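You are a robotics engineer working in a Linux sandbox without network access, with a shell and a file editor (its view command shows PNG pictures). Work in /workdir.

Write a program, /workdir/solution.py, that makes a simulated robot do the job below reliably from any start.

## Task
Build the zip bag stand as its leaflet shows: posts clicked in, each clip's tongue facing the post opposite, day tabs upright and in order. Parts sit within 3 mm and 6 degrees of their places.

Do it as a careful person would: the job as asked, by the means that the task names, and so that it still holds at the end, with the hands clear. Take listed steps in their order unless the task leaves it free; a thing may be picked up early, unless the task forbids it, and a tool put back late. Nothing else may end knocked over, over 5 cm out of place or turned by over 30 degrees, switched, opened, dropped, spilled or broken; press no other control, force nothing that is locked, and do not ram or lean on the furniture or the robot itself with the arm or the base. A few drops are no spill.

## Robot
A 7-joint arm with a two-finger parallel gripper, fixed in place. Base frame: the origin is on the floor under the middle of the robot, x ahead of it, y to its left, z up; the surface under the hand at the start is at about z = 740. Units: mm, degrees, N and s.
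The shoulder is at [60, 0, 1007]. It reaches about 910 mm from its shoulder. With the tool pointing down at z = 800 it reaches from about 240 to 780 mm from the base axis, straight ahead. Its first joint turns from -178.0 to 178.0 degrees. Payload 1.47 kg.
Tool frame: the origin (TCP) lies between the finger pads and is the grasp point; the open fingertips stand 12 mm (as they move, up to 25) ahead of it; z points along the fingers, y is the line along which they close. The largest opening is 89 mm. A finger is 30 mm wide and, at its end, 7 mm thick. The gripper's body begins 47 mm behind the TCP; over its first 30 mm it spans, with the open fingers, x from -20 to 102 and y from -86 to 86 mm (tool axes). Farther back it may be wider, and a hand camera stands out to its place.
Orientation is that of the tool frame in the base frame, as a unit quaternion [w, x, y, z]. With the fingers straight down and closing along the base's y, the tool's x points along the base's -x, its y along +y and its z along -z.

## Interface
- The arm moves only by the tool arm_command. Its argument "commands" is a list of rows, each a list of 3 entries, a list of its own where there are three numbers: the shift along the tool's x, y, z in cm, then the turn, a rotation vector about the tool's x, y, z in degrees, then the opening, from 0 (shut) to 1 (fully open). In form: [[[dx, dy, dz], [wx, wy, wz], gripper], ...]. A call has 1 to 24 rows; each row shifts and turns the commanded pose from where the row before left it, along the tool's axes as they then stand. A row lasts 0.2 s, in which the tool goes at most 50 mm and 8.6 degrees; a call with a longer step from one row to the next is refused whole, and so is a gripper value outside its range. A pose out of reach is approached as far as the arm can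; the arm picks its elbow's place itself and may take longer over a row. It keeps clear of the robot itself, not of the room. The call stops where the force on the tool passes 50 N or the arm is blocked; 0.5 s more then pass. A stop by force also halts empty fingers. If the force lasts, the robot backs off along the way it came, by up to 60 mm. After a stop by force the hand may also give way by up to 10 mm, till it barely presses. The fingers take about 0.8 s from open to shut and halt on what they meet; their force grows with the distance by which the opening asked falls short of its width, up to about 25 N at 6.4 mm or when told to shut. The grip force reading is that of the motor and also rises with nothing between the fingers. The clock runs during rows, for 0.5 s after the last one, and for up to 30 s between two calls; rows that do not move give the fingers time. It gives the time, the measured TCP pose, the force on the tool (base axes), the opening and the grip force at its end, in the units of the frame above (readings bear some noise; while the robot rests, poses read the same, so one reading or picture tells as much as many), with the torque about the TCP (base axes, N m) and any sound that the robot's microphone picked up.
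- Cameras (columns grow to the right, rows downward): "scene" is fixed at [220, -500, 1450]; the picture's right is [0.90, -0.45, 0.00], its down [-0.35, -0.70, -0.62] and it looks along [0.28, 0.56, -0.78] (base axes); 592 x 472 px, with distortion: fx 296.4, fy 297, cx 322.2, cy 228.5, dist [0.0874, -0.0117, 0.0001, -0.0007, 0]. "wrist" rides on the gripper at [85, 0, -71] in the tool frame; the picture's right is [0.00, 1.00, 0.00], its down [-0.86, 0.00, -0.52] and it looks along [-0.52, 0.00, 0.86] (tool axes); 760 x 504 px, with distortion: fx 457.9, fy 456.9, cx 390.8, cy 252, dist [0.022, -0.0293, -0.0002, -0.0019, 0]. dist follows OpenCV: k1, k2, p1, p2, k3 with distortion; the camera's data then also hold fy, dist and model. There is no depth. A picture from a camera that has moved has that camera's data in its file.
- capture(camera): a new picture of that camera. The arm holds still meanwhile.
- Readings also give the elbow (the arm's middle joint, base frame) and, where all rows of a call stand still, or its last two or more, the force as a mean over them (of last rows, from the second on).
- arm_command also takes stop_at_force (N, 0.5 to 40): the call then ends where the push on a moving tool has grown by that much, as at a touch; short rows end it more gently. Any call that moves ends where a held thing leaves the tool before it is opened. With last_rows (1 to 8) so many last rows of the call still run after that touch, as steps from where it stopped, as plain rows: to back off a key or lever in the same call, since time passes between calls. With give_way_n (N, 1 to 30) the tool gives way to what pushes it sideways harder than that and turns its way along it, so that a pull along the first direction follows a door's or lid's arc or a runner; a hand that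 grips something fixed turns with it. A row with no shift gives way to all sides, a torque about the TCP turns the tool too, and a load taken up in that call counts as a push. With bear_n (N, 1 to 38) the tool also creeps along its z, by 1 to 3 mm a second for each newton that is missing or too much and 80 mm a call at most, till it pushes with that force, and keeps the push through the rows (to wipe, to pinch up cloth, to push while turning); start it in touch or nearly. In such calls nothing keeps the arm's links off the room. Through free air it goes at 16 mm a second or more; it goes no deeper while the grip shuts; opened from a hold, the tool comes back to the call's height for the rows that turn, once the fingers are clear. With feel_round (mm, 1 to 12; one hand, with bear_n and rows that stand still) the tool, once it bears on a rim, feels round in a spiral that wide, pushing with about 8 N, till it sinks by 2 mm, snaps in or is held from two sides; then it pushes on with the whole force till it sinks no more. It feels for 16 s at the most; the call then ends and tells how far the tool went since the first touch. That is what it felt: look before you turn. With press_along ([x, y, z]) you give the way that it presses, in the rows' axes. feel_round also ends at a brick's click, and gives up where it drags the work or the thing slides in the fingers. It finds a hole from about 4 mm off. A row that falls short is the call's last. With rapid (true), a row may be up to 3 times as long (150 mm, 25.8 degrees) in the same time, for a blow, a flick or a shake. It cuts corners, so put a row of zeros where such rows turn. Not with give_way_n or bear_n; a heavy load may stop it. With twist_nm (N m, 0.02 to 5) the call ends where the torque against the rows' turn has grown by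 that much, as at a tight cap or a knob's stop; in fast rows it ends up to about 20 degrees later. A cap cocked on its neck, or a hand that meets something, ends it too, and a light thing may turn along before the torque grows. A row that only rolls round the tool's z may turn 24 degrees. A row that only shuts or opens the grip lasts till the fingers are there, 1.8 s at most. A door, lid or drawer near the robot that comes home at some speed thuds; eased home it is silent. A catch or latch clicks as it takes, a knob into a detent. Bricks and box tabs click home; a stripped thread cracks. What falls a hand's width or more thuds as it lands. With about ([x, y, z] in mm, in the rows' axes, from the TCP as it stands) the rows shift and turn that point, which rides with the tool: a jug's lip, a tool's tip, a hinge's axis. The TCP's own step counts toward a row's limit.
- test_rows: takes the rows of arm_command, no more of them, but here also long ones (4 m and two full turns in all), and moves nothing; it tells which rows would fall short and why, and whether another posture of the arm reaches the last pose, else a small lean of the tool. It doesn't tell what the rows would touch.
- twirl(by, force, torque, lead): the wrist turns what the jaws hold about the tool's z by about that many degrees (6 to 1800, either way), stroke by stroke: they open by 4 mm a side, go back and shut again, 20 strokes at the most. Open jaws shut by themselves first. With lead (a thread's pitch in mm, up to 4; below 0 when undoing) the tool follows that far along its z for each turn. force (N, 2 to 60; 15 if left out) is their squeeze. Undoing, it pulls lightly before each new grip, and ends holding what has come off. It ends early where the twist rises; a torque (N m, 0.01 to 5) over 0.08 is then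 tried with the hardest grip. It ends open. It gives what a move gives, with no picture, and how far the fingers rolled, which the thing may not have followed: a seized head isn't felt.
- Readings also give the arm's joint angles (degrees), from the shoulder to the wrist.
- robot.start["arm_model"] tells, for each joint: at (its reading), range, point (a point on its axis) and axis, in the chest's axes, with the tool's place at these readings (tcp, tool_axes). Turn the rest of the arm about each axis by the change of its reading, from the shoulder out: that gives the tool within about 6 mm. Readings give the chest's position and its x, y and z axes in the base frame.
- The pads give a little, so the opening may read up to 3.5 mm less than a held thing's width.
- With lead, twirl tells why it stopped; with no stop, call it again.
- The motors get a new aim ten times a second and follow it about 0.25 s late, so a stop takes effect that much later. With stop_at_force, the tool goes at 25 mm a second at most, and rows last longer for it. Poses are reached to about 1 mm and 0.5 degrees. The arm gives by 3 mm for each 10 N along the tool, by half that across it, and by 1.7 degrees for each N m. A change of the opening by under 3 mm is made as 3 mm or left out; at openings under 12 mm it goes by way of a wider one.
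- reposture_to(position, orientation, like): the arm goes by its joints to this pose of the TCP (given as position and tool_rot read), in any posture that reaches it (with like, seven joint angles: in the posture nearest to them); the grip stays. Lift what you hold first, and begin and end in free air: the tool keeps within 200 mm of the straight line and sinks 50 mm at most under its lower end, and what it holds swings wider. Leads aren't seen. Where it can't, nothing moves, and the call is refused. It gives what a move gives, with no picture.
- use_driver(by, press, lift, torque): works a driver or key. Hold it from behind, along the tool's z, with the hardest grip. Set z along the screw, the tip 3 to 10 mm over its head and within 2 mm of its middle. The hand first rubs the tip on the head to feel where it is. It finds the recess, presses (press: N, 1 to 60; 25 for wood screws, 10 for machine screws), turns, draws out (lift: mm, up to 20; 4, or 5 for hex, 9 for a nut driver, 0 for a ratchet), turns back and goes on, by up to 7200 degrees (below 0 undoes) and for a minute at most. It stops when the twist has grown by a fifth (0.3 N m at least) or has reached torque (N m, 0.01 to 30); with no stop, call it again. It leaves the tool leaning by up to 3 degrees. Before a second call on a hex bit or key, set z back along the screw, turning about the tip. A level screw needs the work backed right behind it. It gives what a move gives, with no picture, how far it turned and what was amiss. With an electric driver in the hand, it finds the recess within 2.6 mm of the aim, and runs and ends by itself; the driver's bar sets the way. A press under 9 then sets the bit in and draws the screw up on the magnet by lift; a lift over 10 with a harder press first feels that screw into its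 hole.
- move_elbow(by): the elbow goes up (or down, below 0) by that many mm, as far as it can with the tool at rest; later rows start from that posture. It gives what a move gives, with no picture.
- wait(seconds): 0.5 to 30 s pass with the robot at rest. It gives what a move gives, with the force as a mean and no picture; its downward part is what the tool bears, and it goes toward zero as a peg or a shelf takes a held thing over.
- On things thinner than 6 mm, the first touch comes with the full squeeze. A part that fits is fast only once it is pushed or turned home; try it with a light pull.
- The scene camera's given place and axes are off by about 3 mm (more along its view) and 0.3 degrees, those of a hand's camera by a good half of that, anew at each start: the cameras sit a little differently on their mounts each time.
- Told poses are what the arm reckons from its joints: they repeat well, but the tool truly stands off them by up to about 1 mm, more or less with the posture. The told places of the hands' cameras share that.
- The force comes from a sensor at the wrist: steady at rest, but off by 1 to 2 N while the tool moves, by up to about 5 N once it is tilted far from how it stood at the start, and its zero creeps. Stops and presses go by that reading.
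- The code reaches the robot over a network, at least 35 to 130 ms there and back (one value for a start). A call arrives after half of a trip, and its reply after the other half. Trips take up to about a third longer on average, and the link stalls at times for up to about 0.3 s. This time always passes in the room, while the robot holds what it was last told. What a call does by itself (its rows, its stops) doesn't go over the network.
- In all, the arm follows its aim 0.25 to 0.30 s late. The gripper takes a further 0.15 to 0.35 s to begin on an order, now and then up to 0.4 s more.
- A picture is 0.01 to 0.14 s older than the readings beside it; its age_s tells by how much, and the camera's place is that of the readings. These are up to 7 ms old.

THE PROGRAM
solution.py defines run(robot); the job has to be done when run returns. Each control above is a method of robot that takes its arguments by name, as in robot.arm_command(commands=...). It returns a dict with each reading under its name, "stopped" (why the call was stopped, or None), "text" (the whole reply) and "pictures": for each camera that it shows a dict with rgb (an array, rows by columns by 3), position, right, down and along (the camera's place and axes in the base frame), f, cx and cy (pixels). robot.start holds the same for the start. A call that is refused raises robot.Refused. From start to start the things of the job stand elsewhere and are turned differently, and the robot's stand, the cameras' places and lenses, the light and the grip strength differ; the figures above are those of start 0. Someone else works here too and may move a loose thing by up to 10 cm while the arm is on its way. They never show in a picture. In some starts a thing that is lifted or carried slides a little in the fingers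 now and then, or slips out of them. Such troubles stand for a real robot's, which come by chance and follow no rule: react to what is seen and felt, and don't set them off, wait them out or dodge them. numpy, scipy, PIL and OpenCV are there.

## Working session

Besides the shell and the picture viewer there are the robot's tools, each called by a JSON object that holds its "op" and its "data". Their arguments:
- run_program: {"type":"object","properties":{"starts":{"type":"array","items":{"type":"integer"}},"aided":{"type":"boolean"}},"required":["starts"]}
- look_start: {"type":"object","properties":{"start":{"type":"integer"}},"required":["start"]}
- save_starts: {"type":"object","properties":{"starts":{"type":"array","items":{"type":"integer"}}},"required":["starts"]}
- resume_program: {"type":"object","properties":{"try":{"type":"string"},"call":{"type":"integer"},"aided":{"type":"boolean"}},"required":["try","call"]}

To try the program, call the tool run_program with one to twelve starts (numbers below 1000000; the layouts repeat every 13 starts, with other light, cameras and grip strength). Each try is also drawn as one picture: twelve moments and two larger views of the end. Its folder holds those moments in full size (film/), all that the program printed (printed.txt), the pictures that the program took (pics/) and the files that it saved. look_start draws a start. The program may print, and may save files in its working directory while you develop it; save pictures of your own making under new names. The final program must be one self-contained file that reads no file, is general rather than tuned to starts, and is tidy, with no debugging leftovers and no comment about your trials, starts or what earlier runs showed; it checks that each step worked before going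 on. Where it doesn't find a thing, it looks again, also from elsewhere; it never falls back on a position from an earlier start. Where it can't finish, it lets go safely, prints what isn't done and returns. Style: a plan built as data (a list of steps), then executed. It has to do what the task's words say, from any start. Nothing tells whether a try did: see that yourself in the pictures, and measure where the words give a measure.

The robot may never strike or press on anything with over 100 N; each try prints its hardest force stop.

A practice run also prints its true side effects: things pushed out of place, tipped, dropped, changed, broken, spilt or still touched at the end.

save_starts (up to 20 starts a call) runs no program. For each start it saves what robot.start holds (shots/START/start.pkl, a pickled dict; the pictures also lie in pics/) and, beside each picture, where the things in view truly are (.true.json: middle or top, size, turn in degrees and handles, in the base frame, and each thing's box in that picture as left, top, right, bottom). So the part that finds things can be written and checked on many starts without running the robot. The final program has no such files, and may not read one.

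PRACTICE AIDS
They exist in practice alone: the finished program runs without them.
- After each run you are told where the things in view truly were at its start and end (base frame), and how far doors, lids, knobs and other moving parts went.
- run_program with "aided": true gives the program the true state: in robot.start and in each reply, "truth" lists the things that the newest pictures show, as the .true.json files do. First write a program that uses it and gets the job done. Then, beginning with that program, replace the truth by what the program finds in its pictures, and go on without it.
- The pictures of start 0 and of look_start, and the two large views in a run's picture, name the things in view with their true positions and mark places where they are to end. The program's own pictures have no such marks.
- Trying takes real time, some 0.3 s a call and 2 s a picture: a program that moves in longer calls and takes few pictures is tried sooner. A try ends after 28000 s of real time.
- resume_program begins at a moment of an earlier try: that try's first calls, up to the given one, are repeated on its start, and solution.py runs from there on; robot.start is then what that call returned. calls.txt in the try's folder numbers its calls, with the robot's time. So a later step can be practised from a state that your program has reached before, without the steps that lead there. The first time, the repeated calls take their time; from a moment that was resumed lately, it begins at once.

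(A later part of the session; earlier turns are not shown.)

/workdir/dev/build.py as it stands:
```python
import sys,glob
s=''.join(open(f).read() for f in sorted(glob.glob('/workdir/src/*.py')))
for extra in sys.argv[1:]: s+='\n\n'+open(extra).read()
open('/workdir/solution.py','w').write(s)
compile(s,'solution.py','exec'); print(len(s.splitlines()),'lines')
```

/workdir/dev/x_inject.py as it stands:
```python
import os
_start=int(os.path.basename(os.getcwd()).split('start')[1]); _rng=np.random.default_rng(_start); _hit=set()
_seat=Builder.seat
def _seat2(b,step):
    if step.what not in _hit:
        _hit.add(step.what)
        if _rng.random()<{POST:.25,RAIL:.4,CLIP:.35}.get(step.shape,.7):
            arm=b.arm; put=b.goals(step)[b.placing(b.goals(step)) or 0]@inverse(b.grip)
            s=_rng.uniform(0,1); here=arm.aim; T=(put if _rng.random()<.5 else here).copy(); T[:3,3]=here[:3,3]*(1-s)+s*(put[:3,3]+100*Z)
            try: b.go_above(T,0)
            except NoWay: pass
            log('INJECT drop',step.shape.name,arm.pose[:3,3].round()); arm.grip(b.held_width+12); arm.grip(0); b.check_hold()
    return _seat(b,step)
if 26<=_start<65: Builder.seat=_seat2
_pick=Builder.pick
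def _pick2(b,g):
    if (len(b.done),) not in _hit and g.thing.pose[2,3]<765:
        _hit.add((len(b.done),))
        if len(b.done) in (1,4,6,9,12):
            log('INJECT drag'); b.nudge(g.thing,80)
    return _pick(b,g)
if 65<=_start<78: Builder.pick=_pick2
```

{"op": "run_program", "data": {"starts": [130,131,132,133,134,135,136,137,138,140,141,142]}}

```text
start 130: the program ran to its end; ended at 1271 s after 630 calls; force stops 0; side effects: none; picture: runs/031_start130/film.png
truly, at the start (base frame, mm): grey rail middle [718.0, -132.0, 747.0], turned -91.0 degrees; grey rail middle [769.0, -171.0, 747.0], turned -89.0 degrees; green bag clip middle [566.0, -365.0, 753.0], turned -13.0 degrees; green bag clip middle [754.0, -401.0, 753.0], turned 47.0 degrees; green bag clip middle [596.0, -498.0, 753.0], turned -105.0 degrees; green bag clip middle [640.0, -375.0, 753.0], turned 146.0 degrees; green bag clip middle [512.0, -417.0, 753.0], turned -169.0 degrees; green bag clip middle [420.0, -298.0, 753.0], turned 96.0 degrees; yellow day tab middle [735.0, 95.0, 769.0], turned -90.0 degrees; red day tab middle [773.0, 95.0, 769.0], turned -90.0 degrees; blue day tab middle [697.0, 95.0, 769.0], turned -90.0 degrees; white post middle [699.0, 188.0, 749.0], turned -174.0 degrees; white post middle [471.0, 62.0, 749.0], turned -150.0 degrees; white post middle [545.0, 62.0, 813.0], turned 87.0 degrees; white post middle [387.0, 173.0, 749.0], turned 179.0 degrees; white post middle [438.0, -158.0, 749.0], turned 30.0 degrees
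truly, at the end (base frame, mm): grey rail middle [651.0, -149.0, 821.0], turned -90.0 degrees; grey rail middle [555.0, -151.0, 821.0], turned -90.0 degrees; green bag clip middle [648.0, -35.0, 880.0], turned -90.0 degrees; green bag clip middle [559.0, -265.0, 880.0], turned 90.0 degrees; green bag clip middle [559.0, -150.0, 880.0], turned 90.0 degrees; green bag clip middle [559.0, -36.0, 880.0], turned 90.0 degrees; green bag clip middle [648.0, -265.0, 880.0], turned -90.0 degrees; green bag clip middle [648.0, -150.0, 880.0], turned -90.0 degrees; yellow day tab middle [523.0, -36.0, 781.0], turned -90.0 degrees; red day tab middle [524.0, -150.0, 781.0], turned -89.0 degrees; blue day tab middle [524.0, -265.0, 781.0], turned -90.0 degrees; white post middle [555.0, -150.0, 823.0], turned 90.0 degrees; white post middle [651.0, -150.0, 823.0], turned 90.0 degrees; white post middle [651.0, -35.0, 823.0], turned 90.0 degrees; white post middle [555.0, -35.0, 823.0], turned 90.0 degrees; white post middle [652.0, -265.0, 823.0], turned 90.0 degrees
The stand is built.

start 131: the program ran to its end; ended at 1541 s after 851 calls; force stops 0; side effects: none; picture: runs/031_start131/film.png
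truly, at the start (base frame, mm): grey rail middle [721.0, -43.0, 747.0], turned -89.0 degrees; grey rail middle [775.0, -50.0, 747.0], turned -90.0 degrees; green bag clip middle [749.0, -286.0, 753.0], turned -45.0 degrees; green bag clip middle [663.0, -352.0, 753.0], turned -98.0 degrees; green bag clip middle [449.0, -370.0, 753.0], turned -61.0 degrees; green bag clip middle [565.0, -270.0, 753.0], turned -177.0 degrees; green bag clip middle [672.0, -261.0, 753.0], turned -24.0 degrees; green bag clip middle [542.0, -343.0, 753.0], turned 155.0 degrees; yellow day tab middle [725.0, 192.0, 769.0], turned -92.0 degrees; red day tab middle [763.0, 190.0, 769.0], turned -92.0 degrees; blue day tab middle [687.0, 193.0, 769.0], turned -92.0 degrees; white post middle [470.0, 284.0, 749.0], turned -77.0 degrees; white post middle [674.0, 271.0, 749.0], turned 62.0 degrees; white post middle [829.0, 283.0, 749.0], turned 7.0 degrees; white post middle [396.0, 33.0, 749.0], turned 132.0 degrees; white post middle [357.0, 205.0, 749.0], turned -114.0 degrees
truly, at the end (base frame, mm): grey rail middle [654.0, -50.0, 821.0], turned -89.0 degrees; grey rail middle [559.0, -52.0, 821.0], turned -89.0 degrees; green bag clip middle [562.0, 64.0, 880.0], turned 89.0 degrees; green bag clip middle [652.0, -165.0, 880.0], turned -90.0 degrees; green bag clip middle [564.0, -166.0, 880.0], turned 90.0 degrees; green bag clip middle [563.0, -50.0, 880.0], turned 91.0 degrees; green bag clip middle [650.0, 65.0, 880.0], turned -89.0 degrees; green bag clip middle [651.0, -50.0, 880.0], turned -89.0 degrees; yellow day tab middle [526.0, 64.0, 781.0], turned -89.0 degrees; red day tab middle [526.0, -51.0, 781.0], turned -89.0 degrees; blue day tab middle [528.0, -166.0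, 781.0], turned -90.0 degrees; white post middle [655.0, -50.0, 823.0], turned 91.0 degrees; white post middle [559.0, -51.0, 823.0], turned 91.0 degrees; white post middle [560.0, -166.0, 823.0], turned 91.0 degrees; white post middle [656.0, -165.0, 823.0], turned 90.0 degrees; white post middle [558.0, 64.0, 823.0], turned 91.0 degrees
The stand is built.

start 132: the program ran to its end; ended at 1427 s after 705 calls; force stops 0; side effects: none; picture: runs/031_start132/film.png
truly, at the start (base frame, mm): grey rail middle [720.0, -252.0, 747.0], turned -85.0 degrees; grey rail middle [775.0, -250.0, 747.0], turned -90.0 degrees; green bag clip middle [517.0, -569.0, 753.0], turned 101.0 degrees; green bag clip middle [517.0, -510.0, 753.0], turned 69.0 degrees; green bag clip middle [609.0, -581.0, 753.0], turned -68.0 degrees; green bag clip middle [589.0, -503.0, 753.0], turned -90.0 degrees; green bag clip middle [465.0, -449.0, 753.0], turned 99.0 degrees; green bag clip middle [378.0, -547.0, 753.0], turned 83.0 degrees; yellow day tab middle [735.0, -5.0, 769.0], turned -90.0 degrees; red day tab middle [773.0, -5.0, 769.0], turned -90.0 degrees; blue day tab middle [697.0, -5.0, 769.0], turned -90.0 degrees; white post middle [636.0, 89.0, 749.0], turned 49.0 degrees; white post middle [376.0, -20.0, 749.0], turned -130.0 degrees; white post middle [842.0, 32.0, 749.0], turned -17.0 degrees; white post middle [376.0, -230.0, 749.0], turned -129.0 degrees; white post middle [713.0, 65.0, 749.0], turned -126.0 degrees
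truly, at the end (base frame, mm): grey rail middle [653.0, -250.0, 821.0], turned -90.0 degrees; grey rail middle [557.0, -250.0, 821.0], turned -90.0 degrees; green bag clip middle [561.0, -250.0, 880.0], turned 91.0 degrees; green bag clip middle [649.0, -250.0, 880.0], turned -90.0 degrees; green bag clip middle [561.0, -365.0, 880.0], turned 90.0 degrees; green bag clip middle [649.0, -365.0, 880.0], turned -90.0 degrees; green bag clip middle [649.0, -135.0, 880.0], turned -89.0 degrees; green bag clip middle [561.0, -136.0, 880.0], turned 90.0 degrees; yellow day tab middle [524.0, -135.0, 781.0], turned -90.0 degrees; red day tab middle [525.0, -251.0, 781.0], turned -90.0 degrees; blue day tab middle [525.0, -366.0, 781.0], turned -90.0 degrees; white post middle [557.0, -135.0, 823.0], turned 90.0 degrees; white post middle [653.0, -250.0, 823.0], turned 90.0 degrees; white post middle [557.0, -365.0, 823.0], turned 90.0 degrees; white post middle [653.0, -365.0, 823.0], turned 90.0 degrees; white post middle [557.0, -250.0, 823.0], turned 91.0 degrees
The stand is built.

start 133: the program ran to its end; ended at 1389 s after 705 calls; force stops 0; side effects: none; picture: runs/031_start133/film.png
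truly, at the start (base frame, mm): grey rail middle [719.0, -257.0, 747.0], turned -87.0 degrees; grey rail middle [787.0, -281.0, 747.0], turned -92.0 degrees; green bag clip middle [534.0, -490.0, 753.0], turned -80.0 degrees; green bag clip middle [327.0, -423.0, 753.0], turned 160.0 degrees; green bag clip middle [403.0, -216.0, 753.0], turned 99.0 degrees; green bag clip middle [661.0, -479.0, 753.0], turned 34.0 degrees; green bag clip middle [438.0, -161.0, 753.0], turned 130.0 degrees; green bag clip middle [481.0, -560.0, 753.0], turned -18.0 degrees; yellow day tab middle [735.0, -5.0, 769.0], turned -90.0 degrees; red day tab middle [773.0, -5.0, 769.0], turned -90.0 degrees; blue day tab middle [697.0, -5.0, 769.0], turned -90.0 degrees; white post middle [651.0, -62.0, 805.0], turned -101.0 degrees; white post middle [776.0, 89.0, 749.0], turned 81.0 degrees; white post middle [347.0, -18.0, 749.0], turned -121.0 degrees; white post middle [530.0, 95.0, 750.0], turned 57.0 degrees; white post middle [753.0, -78.0, 749.0], turned -104.0 degrees
truly, at the end (base frame, mm): grey rail middle [652.0, -251.0, 821.0], turned -90.0 degrees; grey rail middle [556.0, -250.0, 821.0], turned -90.0 degrees; green bag clip middle [561.0, -135.0, 880.0], turned 90.0 degrees; green bag clip middle [647.0, -365.0, 880.0], turned -90.0 degrees; green bag clip middle [648.0, -251.0, 880.0], turned -90.0 degrees; green bag clip middle [559.0, -364.0, 880.0], turned 90.0 degrees; green bag clip middle [649.0, -136.0, 880.0], turned -91.0 degrees; green bag clip middle [560.0, -250.0, 880.0], turned 91.0 degrees; yellow day tab middle [524.0, -134.0, 781.0], turned -91.0 degrees; red day tab middle [523.0, -250.0, 781.0], turned -90.0 degrees; blue day tab middle [523.0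, -364.0, 781.0], turned -90.0 degrees; white post middle [653.0, -136.0, 823.0], turned 89.0 degrees; white post middle [556.0, -250.0, 823.0], turned 90.0 degrees; white post middle [557.0, -135.0, 823.0], turned 90.0 degrees; white post middle [651.0, -366.0, 823.0], turned 90.0 degrees; white post middle [652.0, -251.0, 823.0], turned 90.0 degrees
The stand is built.

start 134: the program ran to its end; ended at 1388 s after 737 calls; force stops 0; side effects: none; picture: runs/031_start134/film.png
truly, at the start (base frame, mm): grey rail middle [703.0, -163.0, 747.0], turned -91.0 degrees; grey rail middle [770.0, -155.0, 747.0], turned -92.0 degrees; green bag clip middle [492.0, -463.0, 753.0], turned 156.0 degrees; green bag clip middle [572.0, -459.0, 753.0], turned -143.0 degrees; green bag clip middle [655.0, -381.0, 753.0], turned -129.0 degrees; green bag clip middle [460.0, -287.0, 753.0], turned -81.0 degrees; green bag clip middle [582.0, -377.0, 753.0], turned 77.0 degrees; green bag clip middle [734.0, -399.0, 753.0], turned -156.0 degrees; yellow day tab middle [735.0, 95.0, 769.0], turned -90.0 degrees; red day tab middle [773.0, 95.0, 769.0], turned -90.0 degrees; blue day tab middle [697.0, 95.0, 769.0], turned -90.0 degrees; white post middle [818.0, 176.0, 749.0], turned -86.0 degrees; white post middle [439.0, 108.0, 749.0], turned -56.0 degrees; white post middle [740.0, 20.0, 749.0], turned -92.0 degrees; white post middle [883.0, 50.0, 749.0], turned -119.0 degrees; white post middle [605.0, 185.0, 749.0], turned 72.0 degrees
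truly, at the end (base frame, mm): grey rail middle [653.0, -151.0, 821.0], turned -90.0 degrees; grey rail middle [556.0, -149.0, 821.0], turned -90.0 degrees; green bag clip middle [561.0, -35.0, 880.0], turned 90.0 degrees; green bag clip middle [561.0, -150.0, 880.0], turned 90.0 degrees; green bag clip middle [649.0, -265.0, 880.0], turned -90.0 degrees; green bag clip middle [650.0, -35.0, 880.0], turned -92.0 degrees; green bag clip middle [649.0, -151.0, 880.0], turned -90.0 degrees; green bag clip middle [561.0, -265.0, 880.0], turned 90.0 degrees; yellow day tab middle [525.0, -35.0, 781.0], turned -90.0 degrees; red day tab middle [525.0, -149.0, 781.0], turned -91.0 degrees; blue day tab middle [525.0, -264.0, 781.0], turned -91.0 degrees; white post middle [557.0, -265.0, 823.0], turned 90.0 degrees; white post middle [653.0, -150.0, 823.0], turned 90.0 degrees; white post middle [653.0, -265.0, 823.0], turned 90.0 degrees; white post middle [557.0, -150.0, 823.0], turned 89.0 degrees; white post middle [557.0, -35.0, 823.0], turned 90.0 degrees
The stand is built.

start 135: the program ran to its end; ended at 1306 s after 619 calls; force stops 0; side effects: none; picture: runs/031_start135/film.png
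truly, at the start (base frame, mm): grey rail middle [721.0, -257.0, 747.0], turned -84.0 degrees; grey rail middle [775.0, -250.0, 747.0], turned -90.0 degrees; green bag clip middle [712.0, -423.0, 753.0], turned 174.0 degrees; green bag clip middle [621.0, -538.0, 753.0], turned 108.0 degrees; green bag clip middle [466.0, -289.0, 753.0], turned -143.0 degrees; green bag clip middle [771.0, -460.0, 753.0], turned -96.0 degrees; green bag clip middle [460.0, -385.0, 753.0], turned 167.0 degrees; green bag clip middle [505.0, -555.0, 753.0], turned -178.0 degrees; yellow day tab middle [735.0, 38.0, 769.0], turned -114.0 degrees; red day tab middle [770.0, 23.0, 769.0], turned -114.0 degrees; blue day tab middle [700.0, 54.0, 769.0], turned -114.0 degrees; white post middle [457.0, -205.0, 749.0], turned 30.0 degrees; white post middle [367.0, 33.0, 749.0], turned -19.0 degrees; white post middle [473.0, -30.0, 749.0], turned 44.0 degrees; white post middle [438.0, -81.0, 749.0], turned 47.0 degrees; white post middle [757.0, -64.0, 749.0], turned -110.0 degrees
truly, at the end (base frame, mm): grey rail middle [653.0, -249.0, 821.0], turned -90.0 degrees; grey rail middle [557.0, -250.0, 821.0], turned -90.0 degrees; green bag clip middle [650.0, -250.0, 880.0], turned -90.0 degrees; green bag clip middle [562.0, -250.0, 880.0], turned 90.0 degrees; green bag clip middle [650.0, -135.0, 880.0], turned -90.0 degrees; green bag clip middle [561.0, -365.0, 880.0], turned 90.0 degrees; green bag clip middle [562.0, -135.0, 880.0], turned 90.0 degrees; green bag clip middle [649.0, -364.0, 880.0], turned -90.0 degrees; yellow day tab middle [526.0, -135.0, 781.0], turned -90.0 degrees; red day tab middle [525.0, -250.0, 781.0], turned -90.0 degrees; blue day tab middle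 [526.0, -366.0, 781.0], turned -91.0 degrees; white post middle [558.0, -135.0, 823.0], turned 90.0 degrees; white post middle [558.0, -250.0, 823.0], turned 90.0 degrees; white post middle [654.0, -250.0, 823.0], turned 90.0 degrees; white post middle [654.0, -365.0, 823.0], turned 90.0 degrees; white post middle [654.0, -135.0, 823.0], turned 90.0 degrees
The stand is built.

start 136: the program ran to its end; ended at 1501 s after 751 calls; force stops 0; side effects: none; picture: runs/031_start136/film.png
truly, at the start (base frame, mm): grey rail middle [715.0, -157.0, 747.0], turned -89.0 degrees; grey rail middle [775.0, -198.0, 747.0], turned -86.0 degrees; green bag clip middle [373.0, -372.0, 753.0], turned 8.0 degrees; green bag clip middle [601.0, -454.0, 753.0], turned 8.0 degrees; green bag clip middle [458.0, -231.0, 753.0], turned -55.0 degrees; green bag clip middle [391.0, -438.0, 753.0], turned 64.0 degrees; green bag clip middle [561.0, -379.0, 753.0], turned 81.0 degrees; green bag clip middle [459.0, -295.0, 753.0], turned -50.0 degrees; yellow day tab middle [735.0, 95.0, 769.0], turned -90.0 degrees; red day tab middle [773.0, 95.0, 769.0], turned -90.0 degrees; blue day tab middle [697.0, 95.0, 769.0], turned -90.0 degrees; white post middle [899.0, 120.0, 749.0], turned 162.0 degrees; white post middle [729.0, 187.0, 749.0], turned -129.0 degrees; white post middle [497.0, 147.0, 749.0], turned -3.0 degrees; white post middle [539.0, 212.0, 749.0], turned -114.0 degrees; white post middle [392.0, 87.0, 749.0], turned -173.0 degrees
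truly, at the end (base frame, mm): grey rail middle [651.0, -151.0, 821.0], turned -91.0 degrees; grey rail middle [555.0, -150.0, 821.0], turned -91.0 degrees; green bag clip middle [645.0, -266.0, 880.0], turned -92.0 degrees; green bag clip middle [557.0, -265.0, 880.0], turned 87.0 degrees; green bag clip middle [647.0, -152.0, 880.0], turned -90.0 degrees; green bag clip middle [559.0, -151.0, 880.0], turned 89.0 degrees; green bag clip middle [559.0, -35.0, 880.0], turned 89.0 degrees; green bag clip middle [648.0, -37.0, 880.0], turned -90.0 degrees; yellow day tab middle [523.0, -36.0, 781.0], turned -91.0 degrees; red day tab middle [523.0, -149.0, 781.0], turned -91.0 degrees; blue day tab middle [522.0, -266.0, 781.0], turned -90.0 degrees; white post middle [553.0, -265.0, 823.0], turned 89.0 degrees; white post middle [554.0, -150.0, 823.0], turned 89.0 degrees; white post middle [649.0, -267.0, 823.0], turned 89.0 degrees; white post middle [556.0, -36.0, 823.0], turned 89.0 degrees; white post middle [650.0, -152.0, 823.0], turned 90.0 degrees
The stand is built.

start 137: the program ran to its end; ended at 1369 s after 709 calls; force stops 0; side effects: none; picture: runs/031_start137/film.png
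truly, at the start (base frame, mm): grey rail middle [715.0, -78.0, 747.0], turned -89.0 degrees; grey rail middle [770.0, -38.0, 747.0], turned -92.0 degrees; green bag clip middle [366.0, -99.0, 753.0], turned 116.0 degrees; green bag clip middle [439.0, -132.0, 753.0], turned 65.0 degrees; green bag clip middle [605.0, -327.0, 753.0], turned 52.0 degrees; green bag clip middle [456.0, -364.0, 753.0], turned -18.0 degrees; green bag clip middle [674.0, -367.0, 753.0], turned 68.0 degrees; green bag clip middle [729.0, -254.0, 753.0], turned -5.0 degrees; yellow day tab middle [735.0, 195.0, 769.0], turned -90.0 degrees; red day tab middle [773.0, 195.0, 769.0], turned -90.0 degrees; blue day tab middle [697.0, 195.0, 769.0], turned -90.0 degrees; white post middle [412.0, 225.0, 749.0], turned -3.0 degrees; white post middle [400.0, 67.0, 749.0], turned -99.0 degrees; white post middle [719.0, 285.0, 749.0], turned -95.0 degrees; white post middle [565.0, 291.0, 749.0], turned -110.0 degrees; white post middle [703.0, 117.0, 805.0], turned 63.0 degrees
truly, at the end (base frame, mm): grey rail middle [653.0, -50.0, 821.0], turned -90.0 degrees; grey rail middle [557.0, -50.0, 821.0], turned -90.0 degrees; green bag clip middle [649.0, 65.0, 880.0], turned -90.0 degrees; green bag clip middle [560.0, 65.0, 880.0], turned 90.0 degrees; green bag clip middle [649.0, -164.0, 880.0], turned -91.0 degrees; green bag clip middle [648.0, -50.0, 880.0], turned -90.0 degrees; green bag clip middle [561.0, -50.0, 880.0], turned 90.0 degrees; green bag clip middle [560.0, -165.0, 880.0], turned 90.0 degrees; yellow day tab middle [524.0, 64.0, 781.0], turned -90.0 degrees; red day tab middle [525.0, -50.0, 781.0], turned -90.0 degrees; blue day tab middle [525.0, -165.0, 781.0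], turned -90.0 degrees; white post middle [652.0, -50.0, 823.0], turned -90.0 degrees; white post middle [556.0, 65.0, 823.0], turned 90.0 degrees; white post middle [556.0, -50.0, 823.0], turned 90.0 degrees; white post middle [653.0, -165.0, 823.0], turned 90.0 degrees; white post middle [652.0, 65.0, 823.0], turned -90.0 degrees
The stand is built.

start 138: the program ran to its end; ended at 1349 s after 721 calls; force stops 0; side effects: none; picture: runs/031_start138/film.png
truly, at the start (base frame, mm): grey rail middle [721.0, -131.0, 747.0], turned -87.0 degrees; grey rail middle [773.0, -122.0, 747.0], turned -90.0 degrees; green bag clip middle [376.0, -119.0, 753.0], turned 16.0 degrees; green bag clip middle [450.0, -254.0, 753.0], turned 116.0 degrees; green bag clip middle [400.0, -434.0, 753.0], turned 55.0 degrees; green bag clip middle [550.0, -411.0, 753.0], turned 166.0 degrees; green bag clip middle [470.0, -489.0, 753.0], turned -142.0 degrees; green bag clip middle [686.0, -368.0, 753.0], turned 29.0 degrees; yellow day tab middle [742.0, 87.0, 769.0], turned -90.0 degrees; red day tab middle [780.0, 87.0, 769.0], turned -90.0 degrees; blue day tab middle [704.0, 87.0, 769.0], turned -90.0 degrees; white post middle [732.0, 162.0, 749.0], turned -149.0 degrees; white post middle [667.0, 182.0, 749.0], turned 39.0 degrees; white post middle [600.0, 202.0, 750.0], turned 51.0 degrees; white post middle [451.0, -143.0, 749.0], turned 163.0 degrees; white post middle [329.0, -1.0, 749.0], turned 31.0 degrees
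truly, at the end (base frame, mm): grey rail middle [654.0, -149.0, 821.0], turned -90.0 degrees; grey rail middle [557.0, -149.0, 821.0], turned -90.0 degrees; green bag clip middle [649.0, -150.0, 880.0], turned -90.0 degrees; green bag clip middle [649.0, -265.0, 880.0], turned -90.0 degrees; green bag clip middle [561.0, -149.0, 880.0], turned 90.0 degrees; green bag clip middle [561.0, -35.0, 880.0], turned 90.0 degrees; green bag clip middle [561.0, -265.0, 880.0], turned 90.0 degrees; green bag clip middle [649.0, -35.0, 880.0], turned -90.0 degrees; yellow day tab middle [525.0, -34.0, 781.0], turned -91.0 degrees; red day tab middle [525.0, -149.0, 781.0], turned -90.0 degrees; blue day tab middle [525.0, -264.0, 781.0], turned -90.0 degrees; white post middle [557.0, -35.0, 823.0], turned 90.0 degrees; white post middle [557.0, -150.0, 823.0], turned 90.0 degrees; white post middle [557.0, -265.0, 823.0], turned 90.0 degrees; white post middle [653.0, -35.0, 823.0], turned 90.0 degrees; white post middle [653.0, -150.0, 823.0], turned 90.0 degrees
The stand is built.

start 140: the program ran to its end; ended at 1494 s after 837 calls; force stops 0; side effects: none; picture: runs/031_start140/film.png
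truly, at the start (base frame, mm): grey rail middle [707.0, -150.0, 747.0], turned -90.0 degrees; grey rail middle [756.0, -158.0, 747.0], turned -89.0 degrees; green bag clip middle [477.0, -172.0, 753.0], turned 179.0 degrees; green bag clip middle [731.0, -474.0, 753.0], turned -133.0 degrees; green bag clip middle [638.0, -404.0, 753.0], turned -48.0 degrees; green bag clip middle [579.0, -479.0, 753.0], turned 166.0 degrees; green bag clip middle [480.0, -471.0, 753.0], turned 32.0 degrees; green bag clip middle [429.0, -268.0, 753.0], turned 49.0 degrees; yellow day tab middle [718.0, 99.0, 769.0], turned -85.0 degrees; red day tab middle [756.0, 102.0, 769.0], turned -85.0 degrees; blue day tab middle [680.0, 95.0, 769.0], turned -85.0 degrees; white post middle [553.0, 201.0, 751.0], turned -180.0 degrees; white post middle [422.0, 15.0, 749.0], turned -79.0 degrees; white post middle [836.0, 101.0, 749.0], turned 140.0 degrees; white post middle [496.0, 142.0, 753.0], turned -13.0 degrees; white post middle [816.0, 208.0, 749.0], turned 79.0 degrees
truly, at the end (base frame, mm): grey rail middle [652.0, -151.0, 821.0], turned -90.0 degrees; grey rail middle [556.0, -151.0, 821.0], turned -90.0 degrees; green bag clip middle [647.0, -36.0, 880.0], turned -90.0 degrees; green bag clip middle [559.0, -266.0, 880.0], turned 90.0 degrees; green bag clip middle [647.0, -265.0, 880.0], turned -90.0 degrees; green bag clip middle [559.0, -151.0, 880.0], turned 90.0 degrees; green bag clip middle [560.0, -35.0, 880.0], turned 90.0 degrees; green bag clip middle [647.0, -151.0, 880.0], turned -90.0 degrees; yellow day tab middle [523.0, -36.0, 781.0], turned -90.0 degrees; red day tab middle [523.0, -150.0, 781.0], turned -91.0 degrees; blue day tab middle [523.0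, -266.0, 781.0], turned -90.0 degrees; white post middle [555.0, -150.0, 823.0], turned 89.0 degrees; white post middle [652.0, -36.0, 823.0], turned 90.0 degrees; white post middle [650.0, -266.0, 823.0], turned 90.0 degrees; white post middle [554.0, -265.0, 823.0], turned 90.0 degrees; white post middle [556.0, -35.0, 823.0], turned 90.0 degrees
The stand is built.

start 141: the program ran to its end; ended at 1462 s after 793 calls; force stops 0; side effects: none; picture: runs/031_start141/film.png
truly, at the start (base frame, mm): grey rail middle [713.0, -134.0, 747.0], turned -93.0 degrees; grey rail middle [780.0, -71.0, 747.0], turned -98.0 degrees; green bag clip middle [612.0, -373.0, 753.0], turned 178.0 degrees; green bag clip middle [466.0, -157.0, 753.0], turned -111.0 degrees; green bag clip middle [489.0, -334.0, 753.0], turned 133.0 degrees; green bag clip middle [462.0, -270.0, 753.0], turned -96.0 degrees; green bag clip middle [636.0, -426.0, 753.0], turned 127.0 degrees; green bag clip middle [749.0, -337.0, 753.0], turned -16.0 degrees; yellow day tab middle [701.0, 129.0, 769.0], turned -84.0 degrees; red day tab middle [739.0, 133.0, 769.0], turned -84.0 degrees; blue day tab middle [663.0, 125.0, 769.0], turned -84.0 degrees; white post middle [599.0, 204.0, 752.0], turned -92.0 degrees; white post middle [547.0, 256.0, 749.0], turned -84.0 degrees; white post middle [789.0, 149.0, 805.0], turned -148.0 degrees; white post middle [386.0, -87.0, 749.0], turned 165.0 degrees; white post middle [865.0, 220.0, 749.0], turned -157.0 degrees
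truly, at the end (base frame, mm): grey rail middle [653.0, -100.0, 821.0], turned -90.0 degrees; grey rail middle [558.0, -101.0, 821.0], turned -90.0 degrees; green bag clip middle [561.0, 15.0, 880.0], turned 90.0 degrees; green bag clip middle [649.0, 15.0, 880.0], turned -90.0 degrees; green bag clip middle [649.0, -215.0, 880.0], turned -90.0 degrees; green bag clip middle [649.0, -100.0, 880.0], turned -89.0 degrees; green bag clip middle [562.0, -216.0, 880.0], turned 90.0 degrees; green bag clip middle [561.0, -100.0, 880.0], turned 92.0 degrees; yellow day tab middle [525.0, 14.0, 781.0], turned -90.0 degrees; red day tab middle [525.0, -101.0, 781.0], turned -90.0 degrees; blue day tab middle [525.0, -216.0, 781.0], turned -90.0 degrees; white post middle [557.0, 15.0, 823.0], turned 90.0 degrees; white post middle [653.0, -100.0, 823.0], turned 90.0 degrees; white post middle [653.0, 15.0, 823.0], turned -90.0 degrees; white post middle [653.0, -215.0, 823.0], turned 90.0 degrees; white post middle [557.0, -215.0, 823.0], turned 90.0 degrees
The stand is built.

start 142: the program ran to its end; ended at 1462 s after 748 calls; force stops 0; side effects: none; picture: runs/031_start142/film.png
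truly, at the start (base frame, mm): grey rail middle [706.0, -244.0, 747.0], turned 92.0 degrees; grey rail middle [758.0, -52.0, 747.0], turned -90.0 degrees; green bag clip middle [588.0, -324.0, 753.0], turned -178.0 degrees; green bag clip middle [355.0, -191.0, 753.0], turned 48.0 degrees; green bag clip middle [414.0, -44.0, 753.0], turned -166.0 degrees; green bag clip middle [538.0, -422.0, 753.0], turned -62.0 degrees; green bag clip middle [469.0, -130.0, 753.0], turned 11.0 degrees; green bag clip middle [428.0, -233.0, 753.0], turned -59.0 degrees; yellow day tab middle [785.0, 187.0, 769.0], turned -71.0 degrees; red day tab middle [821.0, 199.0, 769.0], turned -71.0 degrees; blue day tab middle [749.0, 174.0, 769.0], turned -71.0 degrees; white post middle [494.0, 303.0, 805.0], turned 159.0 degrees; white post middle [707.0, -17.0, 749.0], turned 175.0 degrees; white post middle [645.0, 291.0, 749.0], turned 22.0 degrees; white post middle [308.0, 74.0, 749.0], turned 43.0 degrees; white post middle [445.0, 62.0, 749.0], turned 150.0 degrees
truly, at the end (base frame, mm): grey rail middle [558.0, -51.0, 821.0], turned 90.0 degrees; grey rail middle [654.0, -49.0, 821.0], turned -90.0 degrees; green bag clip middle [562.0, -50.0, 880.0], turned 90.0 degrees; green bag clip middle [651.0, -165.0, 880.0], turned -90.0 degrees; green bag clip middle [651.0, -50.0, 880.0], turned -90.0 degrees; green bag clip middle [562.0, -165.0, 880.0], turned 91.0 degrees; green bag clip middle [650.0, 66.0, 880.0], turned -90.0 degrees; green bag clip middle [562.0, 64.0, 880.0], turned 90.0 degrees; yellow day tab middle [525.0, 65.0, 781.0], turned -90.0 degrees; red day tab middle [526.0, -51.0, 781.0], turned -89.0 degrees; blue day tab middle [526.0, -165.0, 781.0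], turned -90.0 degrees; white post middle [654.0, -50.0, 823.0], turned 90.0 degrees; white post middle [655.0, -165.0, 823.0], turned 90.0 degrees; white post middle [558.0, -50.0, 823.0], turned 90.0 degrees; white post middle [558.0, 65.0, 823.0], turned 90.0 degrees; white post middle [654.0, 65.0, 823.0], turned 90.0 degrees
The stand is built.
```

```bash
cd /workdir; cat dev/rep.py; python3 dev/rep.py 031 30 | grep -v measure_grip | cut -c1-200
```

```text
"""Short report of runs: python3 dev/rep.py 013"""
import sys,glob,re
for run in sorted(glob.glob(f'/workdir/runs/{sys.argv[1]}*'),key=lambda r:int(r.split('start')[1])):
    L=open(run+'/log.txt').read().split('\n'); step=''; out=[]; n=lambda k:sum(k in l for l in L)
    for l in L:
        m=re.search('======== (.*) cpu',l)
        if m: step=m.group(1)
        big=False
        m=re.search(r'measure_grip -> .* d\[(.*)\] r\[(.*)\]',l)
        if m: big=max(abs(float(x)) for x in m.group(1).split(','))>3.5 or abs(float(m.group(2).split(',')[1]))>6
        if big or any(k in l for k in ('SETBACK','left the tool','Traceback','Error','FAILED',' press ',' False sup','plan_nudge','INJECT','TRIAL','find_stray ->','blocked','passed')) or ('rescan ->' in l and '{}' not in l) or ('survey ->' in l and '-> {}' not in l):
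            out.append('   '+step+': '+re.sub(' +',' ',l.strip())[:150].split(' ',1)[1])
    print(run.split('/')[-1],[re.sub(' +',' ',l) for l in L if 'END' in l],'relays',n('RELAY'),'feel_round',n('feel_round ->'),'refused',n('refused'),'snaps',n('snap'))
    print('\n'.join(out[:int(sys.argv[2]) if len(sys.argv)>2 else 14]+['   ... %d in all'%len(out)]*(len(out)>14)))
031_start130 ['1271.3 c630 END cpu 194 rss 487'] relays 3 feel_round 5 refused 9 snaps 6
031_start131 ['1540.7 c851 END cpu 284 rss 472'] relays 4 feel_round 4 refused 4 snaps 6
   : c90 survey -> {'clip': 5} err [0.0, -0.03, -0.04, -0.06, -0.02, 0.01, -0.0, 0.32, -0.81, 3.38, 0.03, 0.01, -0.17] base [593.2 -48.8 740. ] r[ -0
   front left post: c178 reposture_to None the held thing left the tool; the commanded pose is now the measured one
   front left post: c179 !! lay_down SETBACK the held thing left the tool; the commanded pose is now the measured one
   front left post: c179 !! recover SETBACK the post slipped out
   front left post: c217 find_stray -> pic 71 at [378. 113. 748.] 12 views doubted post | post [378.6 113.7 749.1] t92 y30 lacking ['clip']
   front left post: c217 rescan -> {'clip': 5}
   front right post: c304 plan_nudge (False, array([-48., -6., -0.]), array([813., 280., 749.]), array([ 0.5, 0.2, -0.9]))
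   front right post: c310 !! nudge SETBACK the post had to be moved into the open
   front right post: c332 find_stray -> pic 94 at [802. 283. 748.] 9 views doubted post | post [801.8 282.9 747.9] t93 y-4 lacking ['clip']
   front right post: c332 rescan -> {'clip': 5}
   front right post: c340 glide -> short [ 0.1 0.3 23.6] F[ 0.7 0.1 -0.4] w0.0 {'stop_at_force': 7} STOP stopped in row 11: the held thing left the tool; t
   front right post: c340 !! lift SETBACK the post slipped out
   front right post: c360 find_stray -> pic 104 at [805. 278. 748.] 9 views doubted post | post [805.3 277.5 749.2] t88 y-21 lacking ['clip']
   front right post: c360 rescan -> {'clip': 5}
   back middle clip: c492 !! pick SETBACK the clip lies otherwise than it seemed
   front right clip: c592 !! choose SETBACK no clip can be taken
   front right clip: c699 find_stray -> pic 187 at [ 449. -370. 753.] 12 views doubted clip | clip [ 449.2 -370.4 752.4] t0 y-61 lacking []
   TUE tab: c782 sighted -> TUE tab False sup 0.88 d[-0.7, 0.54, 0.92] r[-0.0, -7.0, 0.1]
   ... 22 in all
031_start132 ['1426.7 c705 END cpu 154 rss 483'] relays 5 feel_round 6 refused 7 snaps 6
   WED tab: c650 sighted -> WED tab False sup 0.92 d[2.42, -0.82, 0.34] r[-0.2, 7.6, -0.2]
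   WED tab: c650 !! inspect SETBACK not in its seat: WED tab
   WED tab: c677 sighted -> WED tab False sup 0.85 d[-1.59, -0.72, 1.13] r[-0.0, -7.0, -0.0]
031_start133 ['1389.0 c705 END cpu 217 rss 433'] relays 3 feel_round 7 refused 9 snaps 6
   : c86 survey -> {'post': 5} err [-0.0, 0.01, -0.0, -0.01, 0.01, -0.03, 0.0, 1.53, -0.33, 1.0, 0.11, 0.07, 0.06] base [ 593.3 -249.4 740. ] r[ -0. 
   front middle post: c196 glide -> short [-0.6 0.1 40. ] F[ 0. 0.4 -0.8] w0.0 {'stop_at_force': 7} STOP stopped in row 7: the held thing left the tool; th
   front middle post: c196 !! lift SETBACK the post slipped out
   front middle post: c222 find_stray -> pic 68 at [778. 89. 748.] 12 views doubted post | post [778.3 89.5 748.9] t93 y83 lacking []
   front middle post: c222 find_stray -> pic 68 at [829. -35. 750.] 9 views doubted post | post [829. -35.4 751.2] t91 y36 lacking []
   front right post: c266 plan_nudge (True, array([-0., 80., 0.]), array([829., 45., 751.]), array([ 0.4, -0.2, -0.9]))
   front right post: c275 !! nudge SETBACK the post had to be moved into the open
   front right post: c295 find_stray -> pic 84 at [829. 40. 749.] 9 views doubted post | post [828.9 39.1 748.9] t93 y67 lacking []
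   WED tab: c660 sighted -> TUE tab False sup 0.86 d[2.38, 0.44, -0.27] r[0.3, 7.1, -0.1]
   WED tab: c660 !! inspect SETBACK not in its seat: TUE tab
   ... 15 in all
031_start134 ['1388.2 c737 END cpu 212 rss 360'] relays 5 feel_round 5 refused 8 snaps 6
   back left post: c106 !! lay_down SETBACK the post is not seen where it was laid
   back left post: c152 find_stray -> pic 61 at [ 381. -185. 748.] 12 views doubted post | post [ 380.8 -185.1 748.9] t92 y-180 lacking []
   front middle post: c308 glide -> short [ 1. -0.1 -0.2] F[ 0.4 0.3 -0.4] w0.0 {'stop_at_force': 7} STOP stopped in row 15: the held thing left the tool; t
   front middle post: c308 !! lift SETBACK the post slipped out
   front middle post: c328 find_stray -> pic 94 at [809. 177. 749.] 9 views doubted post | post [809.2 176.8 750. ] t93 y107 lacking []
031_start135 ['1305.6 c619 END cpu 307 rss 677'] relays 0 feel_round 0 refused 18 snaps 6
   back right clip: c338 !! pick SETBACK the clip lies otherwise than it seemed
   front right clip: c409 plan_nudge (True, array([-104., -60., 0.]), array([ 667., -521., 754.]), array([ 0.7, -0. , -0.7]))
   front right clip: c418 !! nudge SETBACK the clip had to be moved into the open
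   front right clip: c438 find_stray -> pic 101 at [ 775. -469. 754.] 8 views doubted clip | clip [ 774.6 -468.5 754. ] t0 y-96 lacking []
   front right clip: c438 plan_nudge (True, array([-120., -0., 0.]), array([ 655., -469., 754.]), array([ 0.7, 0. , -0.7]))
   front right clip: c445 !! nudge SETBACK the clip had to be moved into the open
   front right clip: c465 find_stray -> pic 110 at [ 754. -466. 754.] 8 views doubted clip | clip [ 754. -466.4 754.1] t91 y-93 lacking []
031_start136 ['1501.3 c751 END cpu 220 rss 397'] relays 5 feel_round 8 refused 3 snaps 6
   front left post: c240 !! seat SETBACK the part did not find its seat
   front left post: c252 !! seat SETBACK the part did not find its seat
   front left post: c303 find_stray -> pic 84 at [379. 3. 748.] 12 views doubted post | post [379.4 2.2 749.3] t92 y-0 lacking []
   front right post: c373 plan_nudge (True, array([-60., 104., 0.]), array([840., 222., 747.]), array([ 0.6, 0.4, -0.7]))
   front right post: c382 !! nudge SETBACK the post had to be moved into the open
   front right post: c402 find_stray -> pic 104 at [842. 219. 749.] 9 views doubted post | post [841.6 219. 748.7] t93 y162 lacking []
031_start137 ['1369.1 c709 END cpu 151 rss 470'] relays 4 feel_round 8 refused 6 snaps 6
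   front left post: c225 !! seat SETBACK the part did not find its seat
   front right post: c298 glide -> short [-1.3 0.7 45.9] F[0.1 0.3 0.8] w0.0 {'stop_at_force': 7} STOP stopped in row 6: the held thing left the tool; th
   front right post: c298 !! lift SETBACK the post slipped out
   front right post: c324 find_stray -> pic 86 at [777. 137. 750.] 12 views doubted post | post [777.1 137.1 749.3] t93 y135 lacking []
   MON tab: c573 sighted -> MON tab False sup 0.88 d[1.59, -0.09, -0.49] r[0.0, 8.1, 0.0]
   MON tab: c590 sighted -> MON tab False sup 0.88 d[1.84, 0.25, 0.35] r[-0.5, 7.3, 0.0]
   MON tab: c590 !! inspect SETBACK not in its seat: MON tab
031_start138 ['1349.1 c721 END cpu 219 rss 460'] relays 1 feel_round 3 refused 9 snaps 6
   front right post: c245 !! line_up SETBACK the part or the base has shifted
   front right post: c247 !! line_up SETBACK the grip does not suit the seat
   front right post: c258 !! lay_down SETBACK the post is not seen where it was laid
   front right post: c297 find_stray -> pic 85 at [365. 40. 748.] 12 views doubted post | post [365.3 40.5 749.3] t92 y90 lacking []
   back rail: c327 !! pick SETBACK the fingers met something
   back rail: c356 find_stray -> pic 103 at [ 731. -201. 747.] 12 views doubted rail | rail [ 731.4 -200.7 747.5] t179 y-87 lacking []
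   WED tab: c650 sighted -> WED tab False sup 0.88 d[-2.65, -0.69, 0.08] r[-0.1, -7.5, 0.1]
   WED tab: c667 sighted -> WED tab False sup 0.87 d[-2.26, -0.19, -0.07] r[0.2, -7.7, 0.0]
   WED tab: c667 !! inspect SETBACK not in its seat: WED tab
031_start140 ['1494.0 c837 END cpu 234 rss 567'] relays 5 feel_round 3 refused 9 snaps 6
   : c88 survey -> {'post': 5} err [-0.0, -0.07, -0.04, 0.02, 0.03, -0.0, -0.0, 1.19, 0.39, 0.24, -0.16, 0.02, -0.03] base [ 593.3 -149.9 740. ] r[ -
   front right post: c295 !! choose SETBACK no post can be taken
   front right post: c419 find_stray -> pic 126 at [490. 133. 749.] 12 views doubted post | post [489.6 132.7 748.9] t92 y159 lacking []
   WED tab: c782 sighted -> WED tab False sup 0.85 d[-1.71, 0.05, 0.15] r[-0.0, -4.8, -0.8]
   WED tab: c782 !! inspect SETBACK not in its seat: WED tab
031_start141 ['1462.1 c793 END cpu 286 rss 481'] relays 4 feel_round 6 refused 3 snaps 6
   front left post: c166 !! pick SETBACK the post is not where it was seen
   front left post: c207 find_stray -> pic 71 at [599. 203. 753.] 12 views doubted post | post [599.2 204. 752.5] t93 y88 lacking []
   front left post: c215 glide -> short [-0.9 -1.6 -2.7] F[ 0.3 -0.2 -0.2] w0.0 {'stop_at_force': 7} STOP stopped in row 15: the held thing left the tool; t thud
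   front left post: c215 !! lift SETBACK the post slipped out
   front left post: c258 find_stray -> pic 90 at [594. 217. 749.] 12 views doubted post | post [594.5 217.2 748.9] t92 y105 lacking []
   front left post: c272 find_stray -> pic 96 at [712. 188. 749.] 12 views doubted post | post [711.8 188.2 748.5] t93 y-95 lacking []
   front right post: c356 plan_nudge (False, array([-62., -27., -0.]), array([835., 212., 749.]), array([ 0.6, 0.4, -0.7]))
   front right post: c361 !! nudge SETBACK the post had to be moved into the open
   front right post: c381 find_stray -> pic 119 at [835. 199. 748.] 9 views doubted post | post [835.1 198.8 747.6] t92 y-115 lacking []
   front rail: c453 !! seat SETBACK the part did not find its seat
   back right clip: c533 !! line_up SETBACK the grip does not suit the seat
   back right clip: c582 find_stray -> pic 160 at [ 374. -302. 754.] 12 views doubted clip | clip [ 374.4 -301.4 753.4] t1 y90 lacking []
   ... 18 in all
031_start142 ['1462.2 c748 END cpu 282 rss 458'] relays 4 feel_round 3 refused 5 snaps 6
   back middle post: c118 !! pick SETBACK the post lies otherwise than it seemed
   back middle post: c144 !! pick SETBACK the post lies otherwise than it seemed
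   back middle post: c146 plan_nudge (False, array([ -5., -48., 0.]), array([477., -45., 749.]), array([-0.4, -0. , -0.9]))
   back middle post: c151 !! nudge SETBACK the post had to be moved into the open
   back middle post: c195 find_stray -> pic 67 at [455. -34. 749.] 12 views doubted post | post [454.4 -34. 748.7] t92 y171 lacking []
   back rail: c367 !! lift SETBACK the rail caught on something
   back rail: c394 find_stray -> pic 107 at [ 731. -227. 748.] 12 views doubted rail | rail [ 730.9 -227.2 747.1] t2 y92 lacking []
   front rail: c427 glide -> short [ 0.1 1.1 34. ] F[ 0. 0.1 -1.1] w0.0 {'stop_at_force': 7} STOP stopped in row 8: the held thing left the tool; th
   front rail: c427 !! lift SETBACK the rail slipped out
   front rail: c458 find_stray -> pic 125 at [ 732. -228. 748.] 12 views doubted rail | rail [ 732.2 -228.6 747.5] t179 y93 lacking []
```

View /workdir/runs/031_start131/film.png

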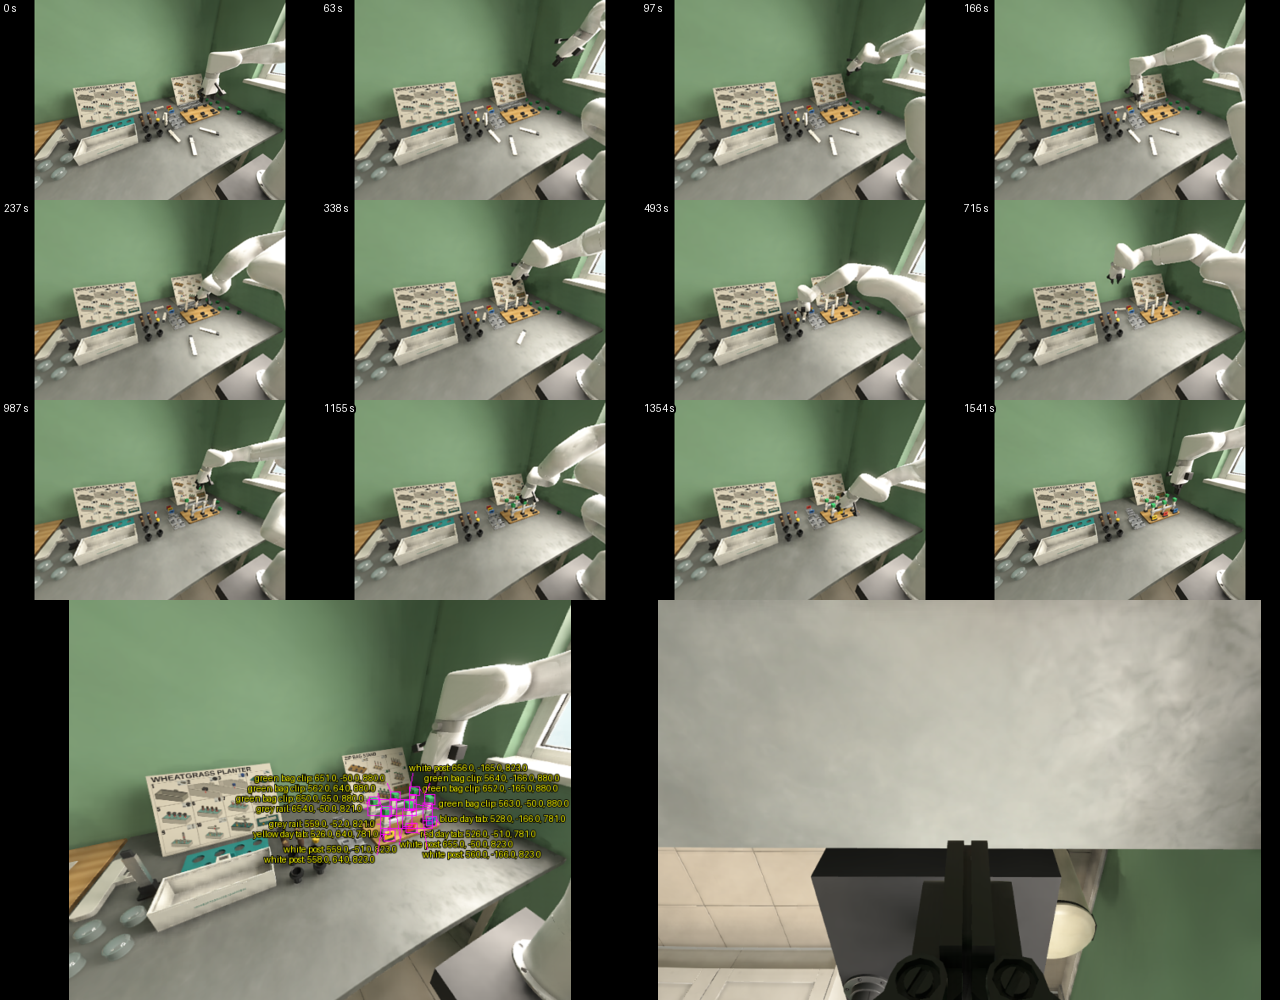

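```bash
cd /workdir; python3 dev/build.py dev/x_log.py dev/x_inject.py
```

```text
2321 lines
```

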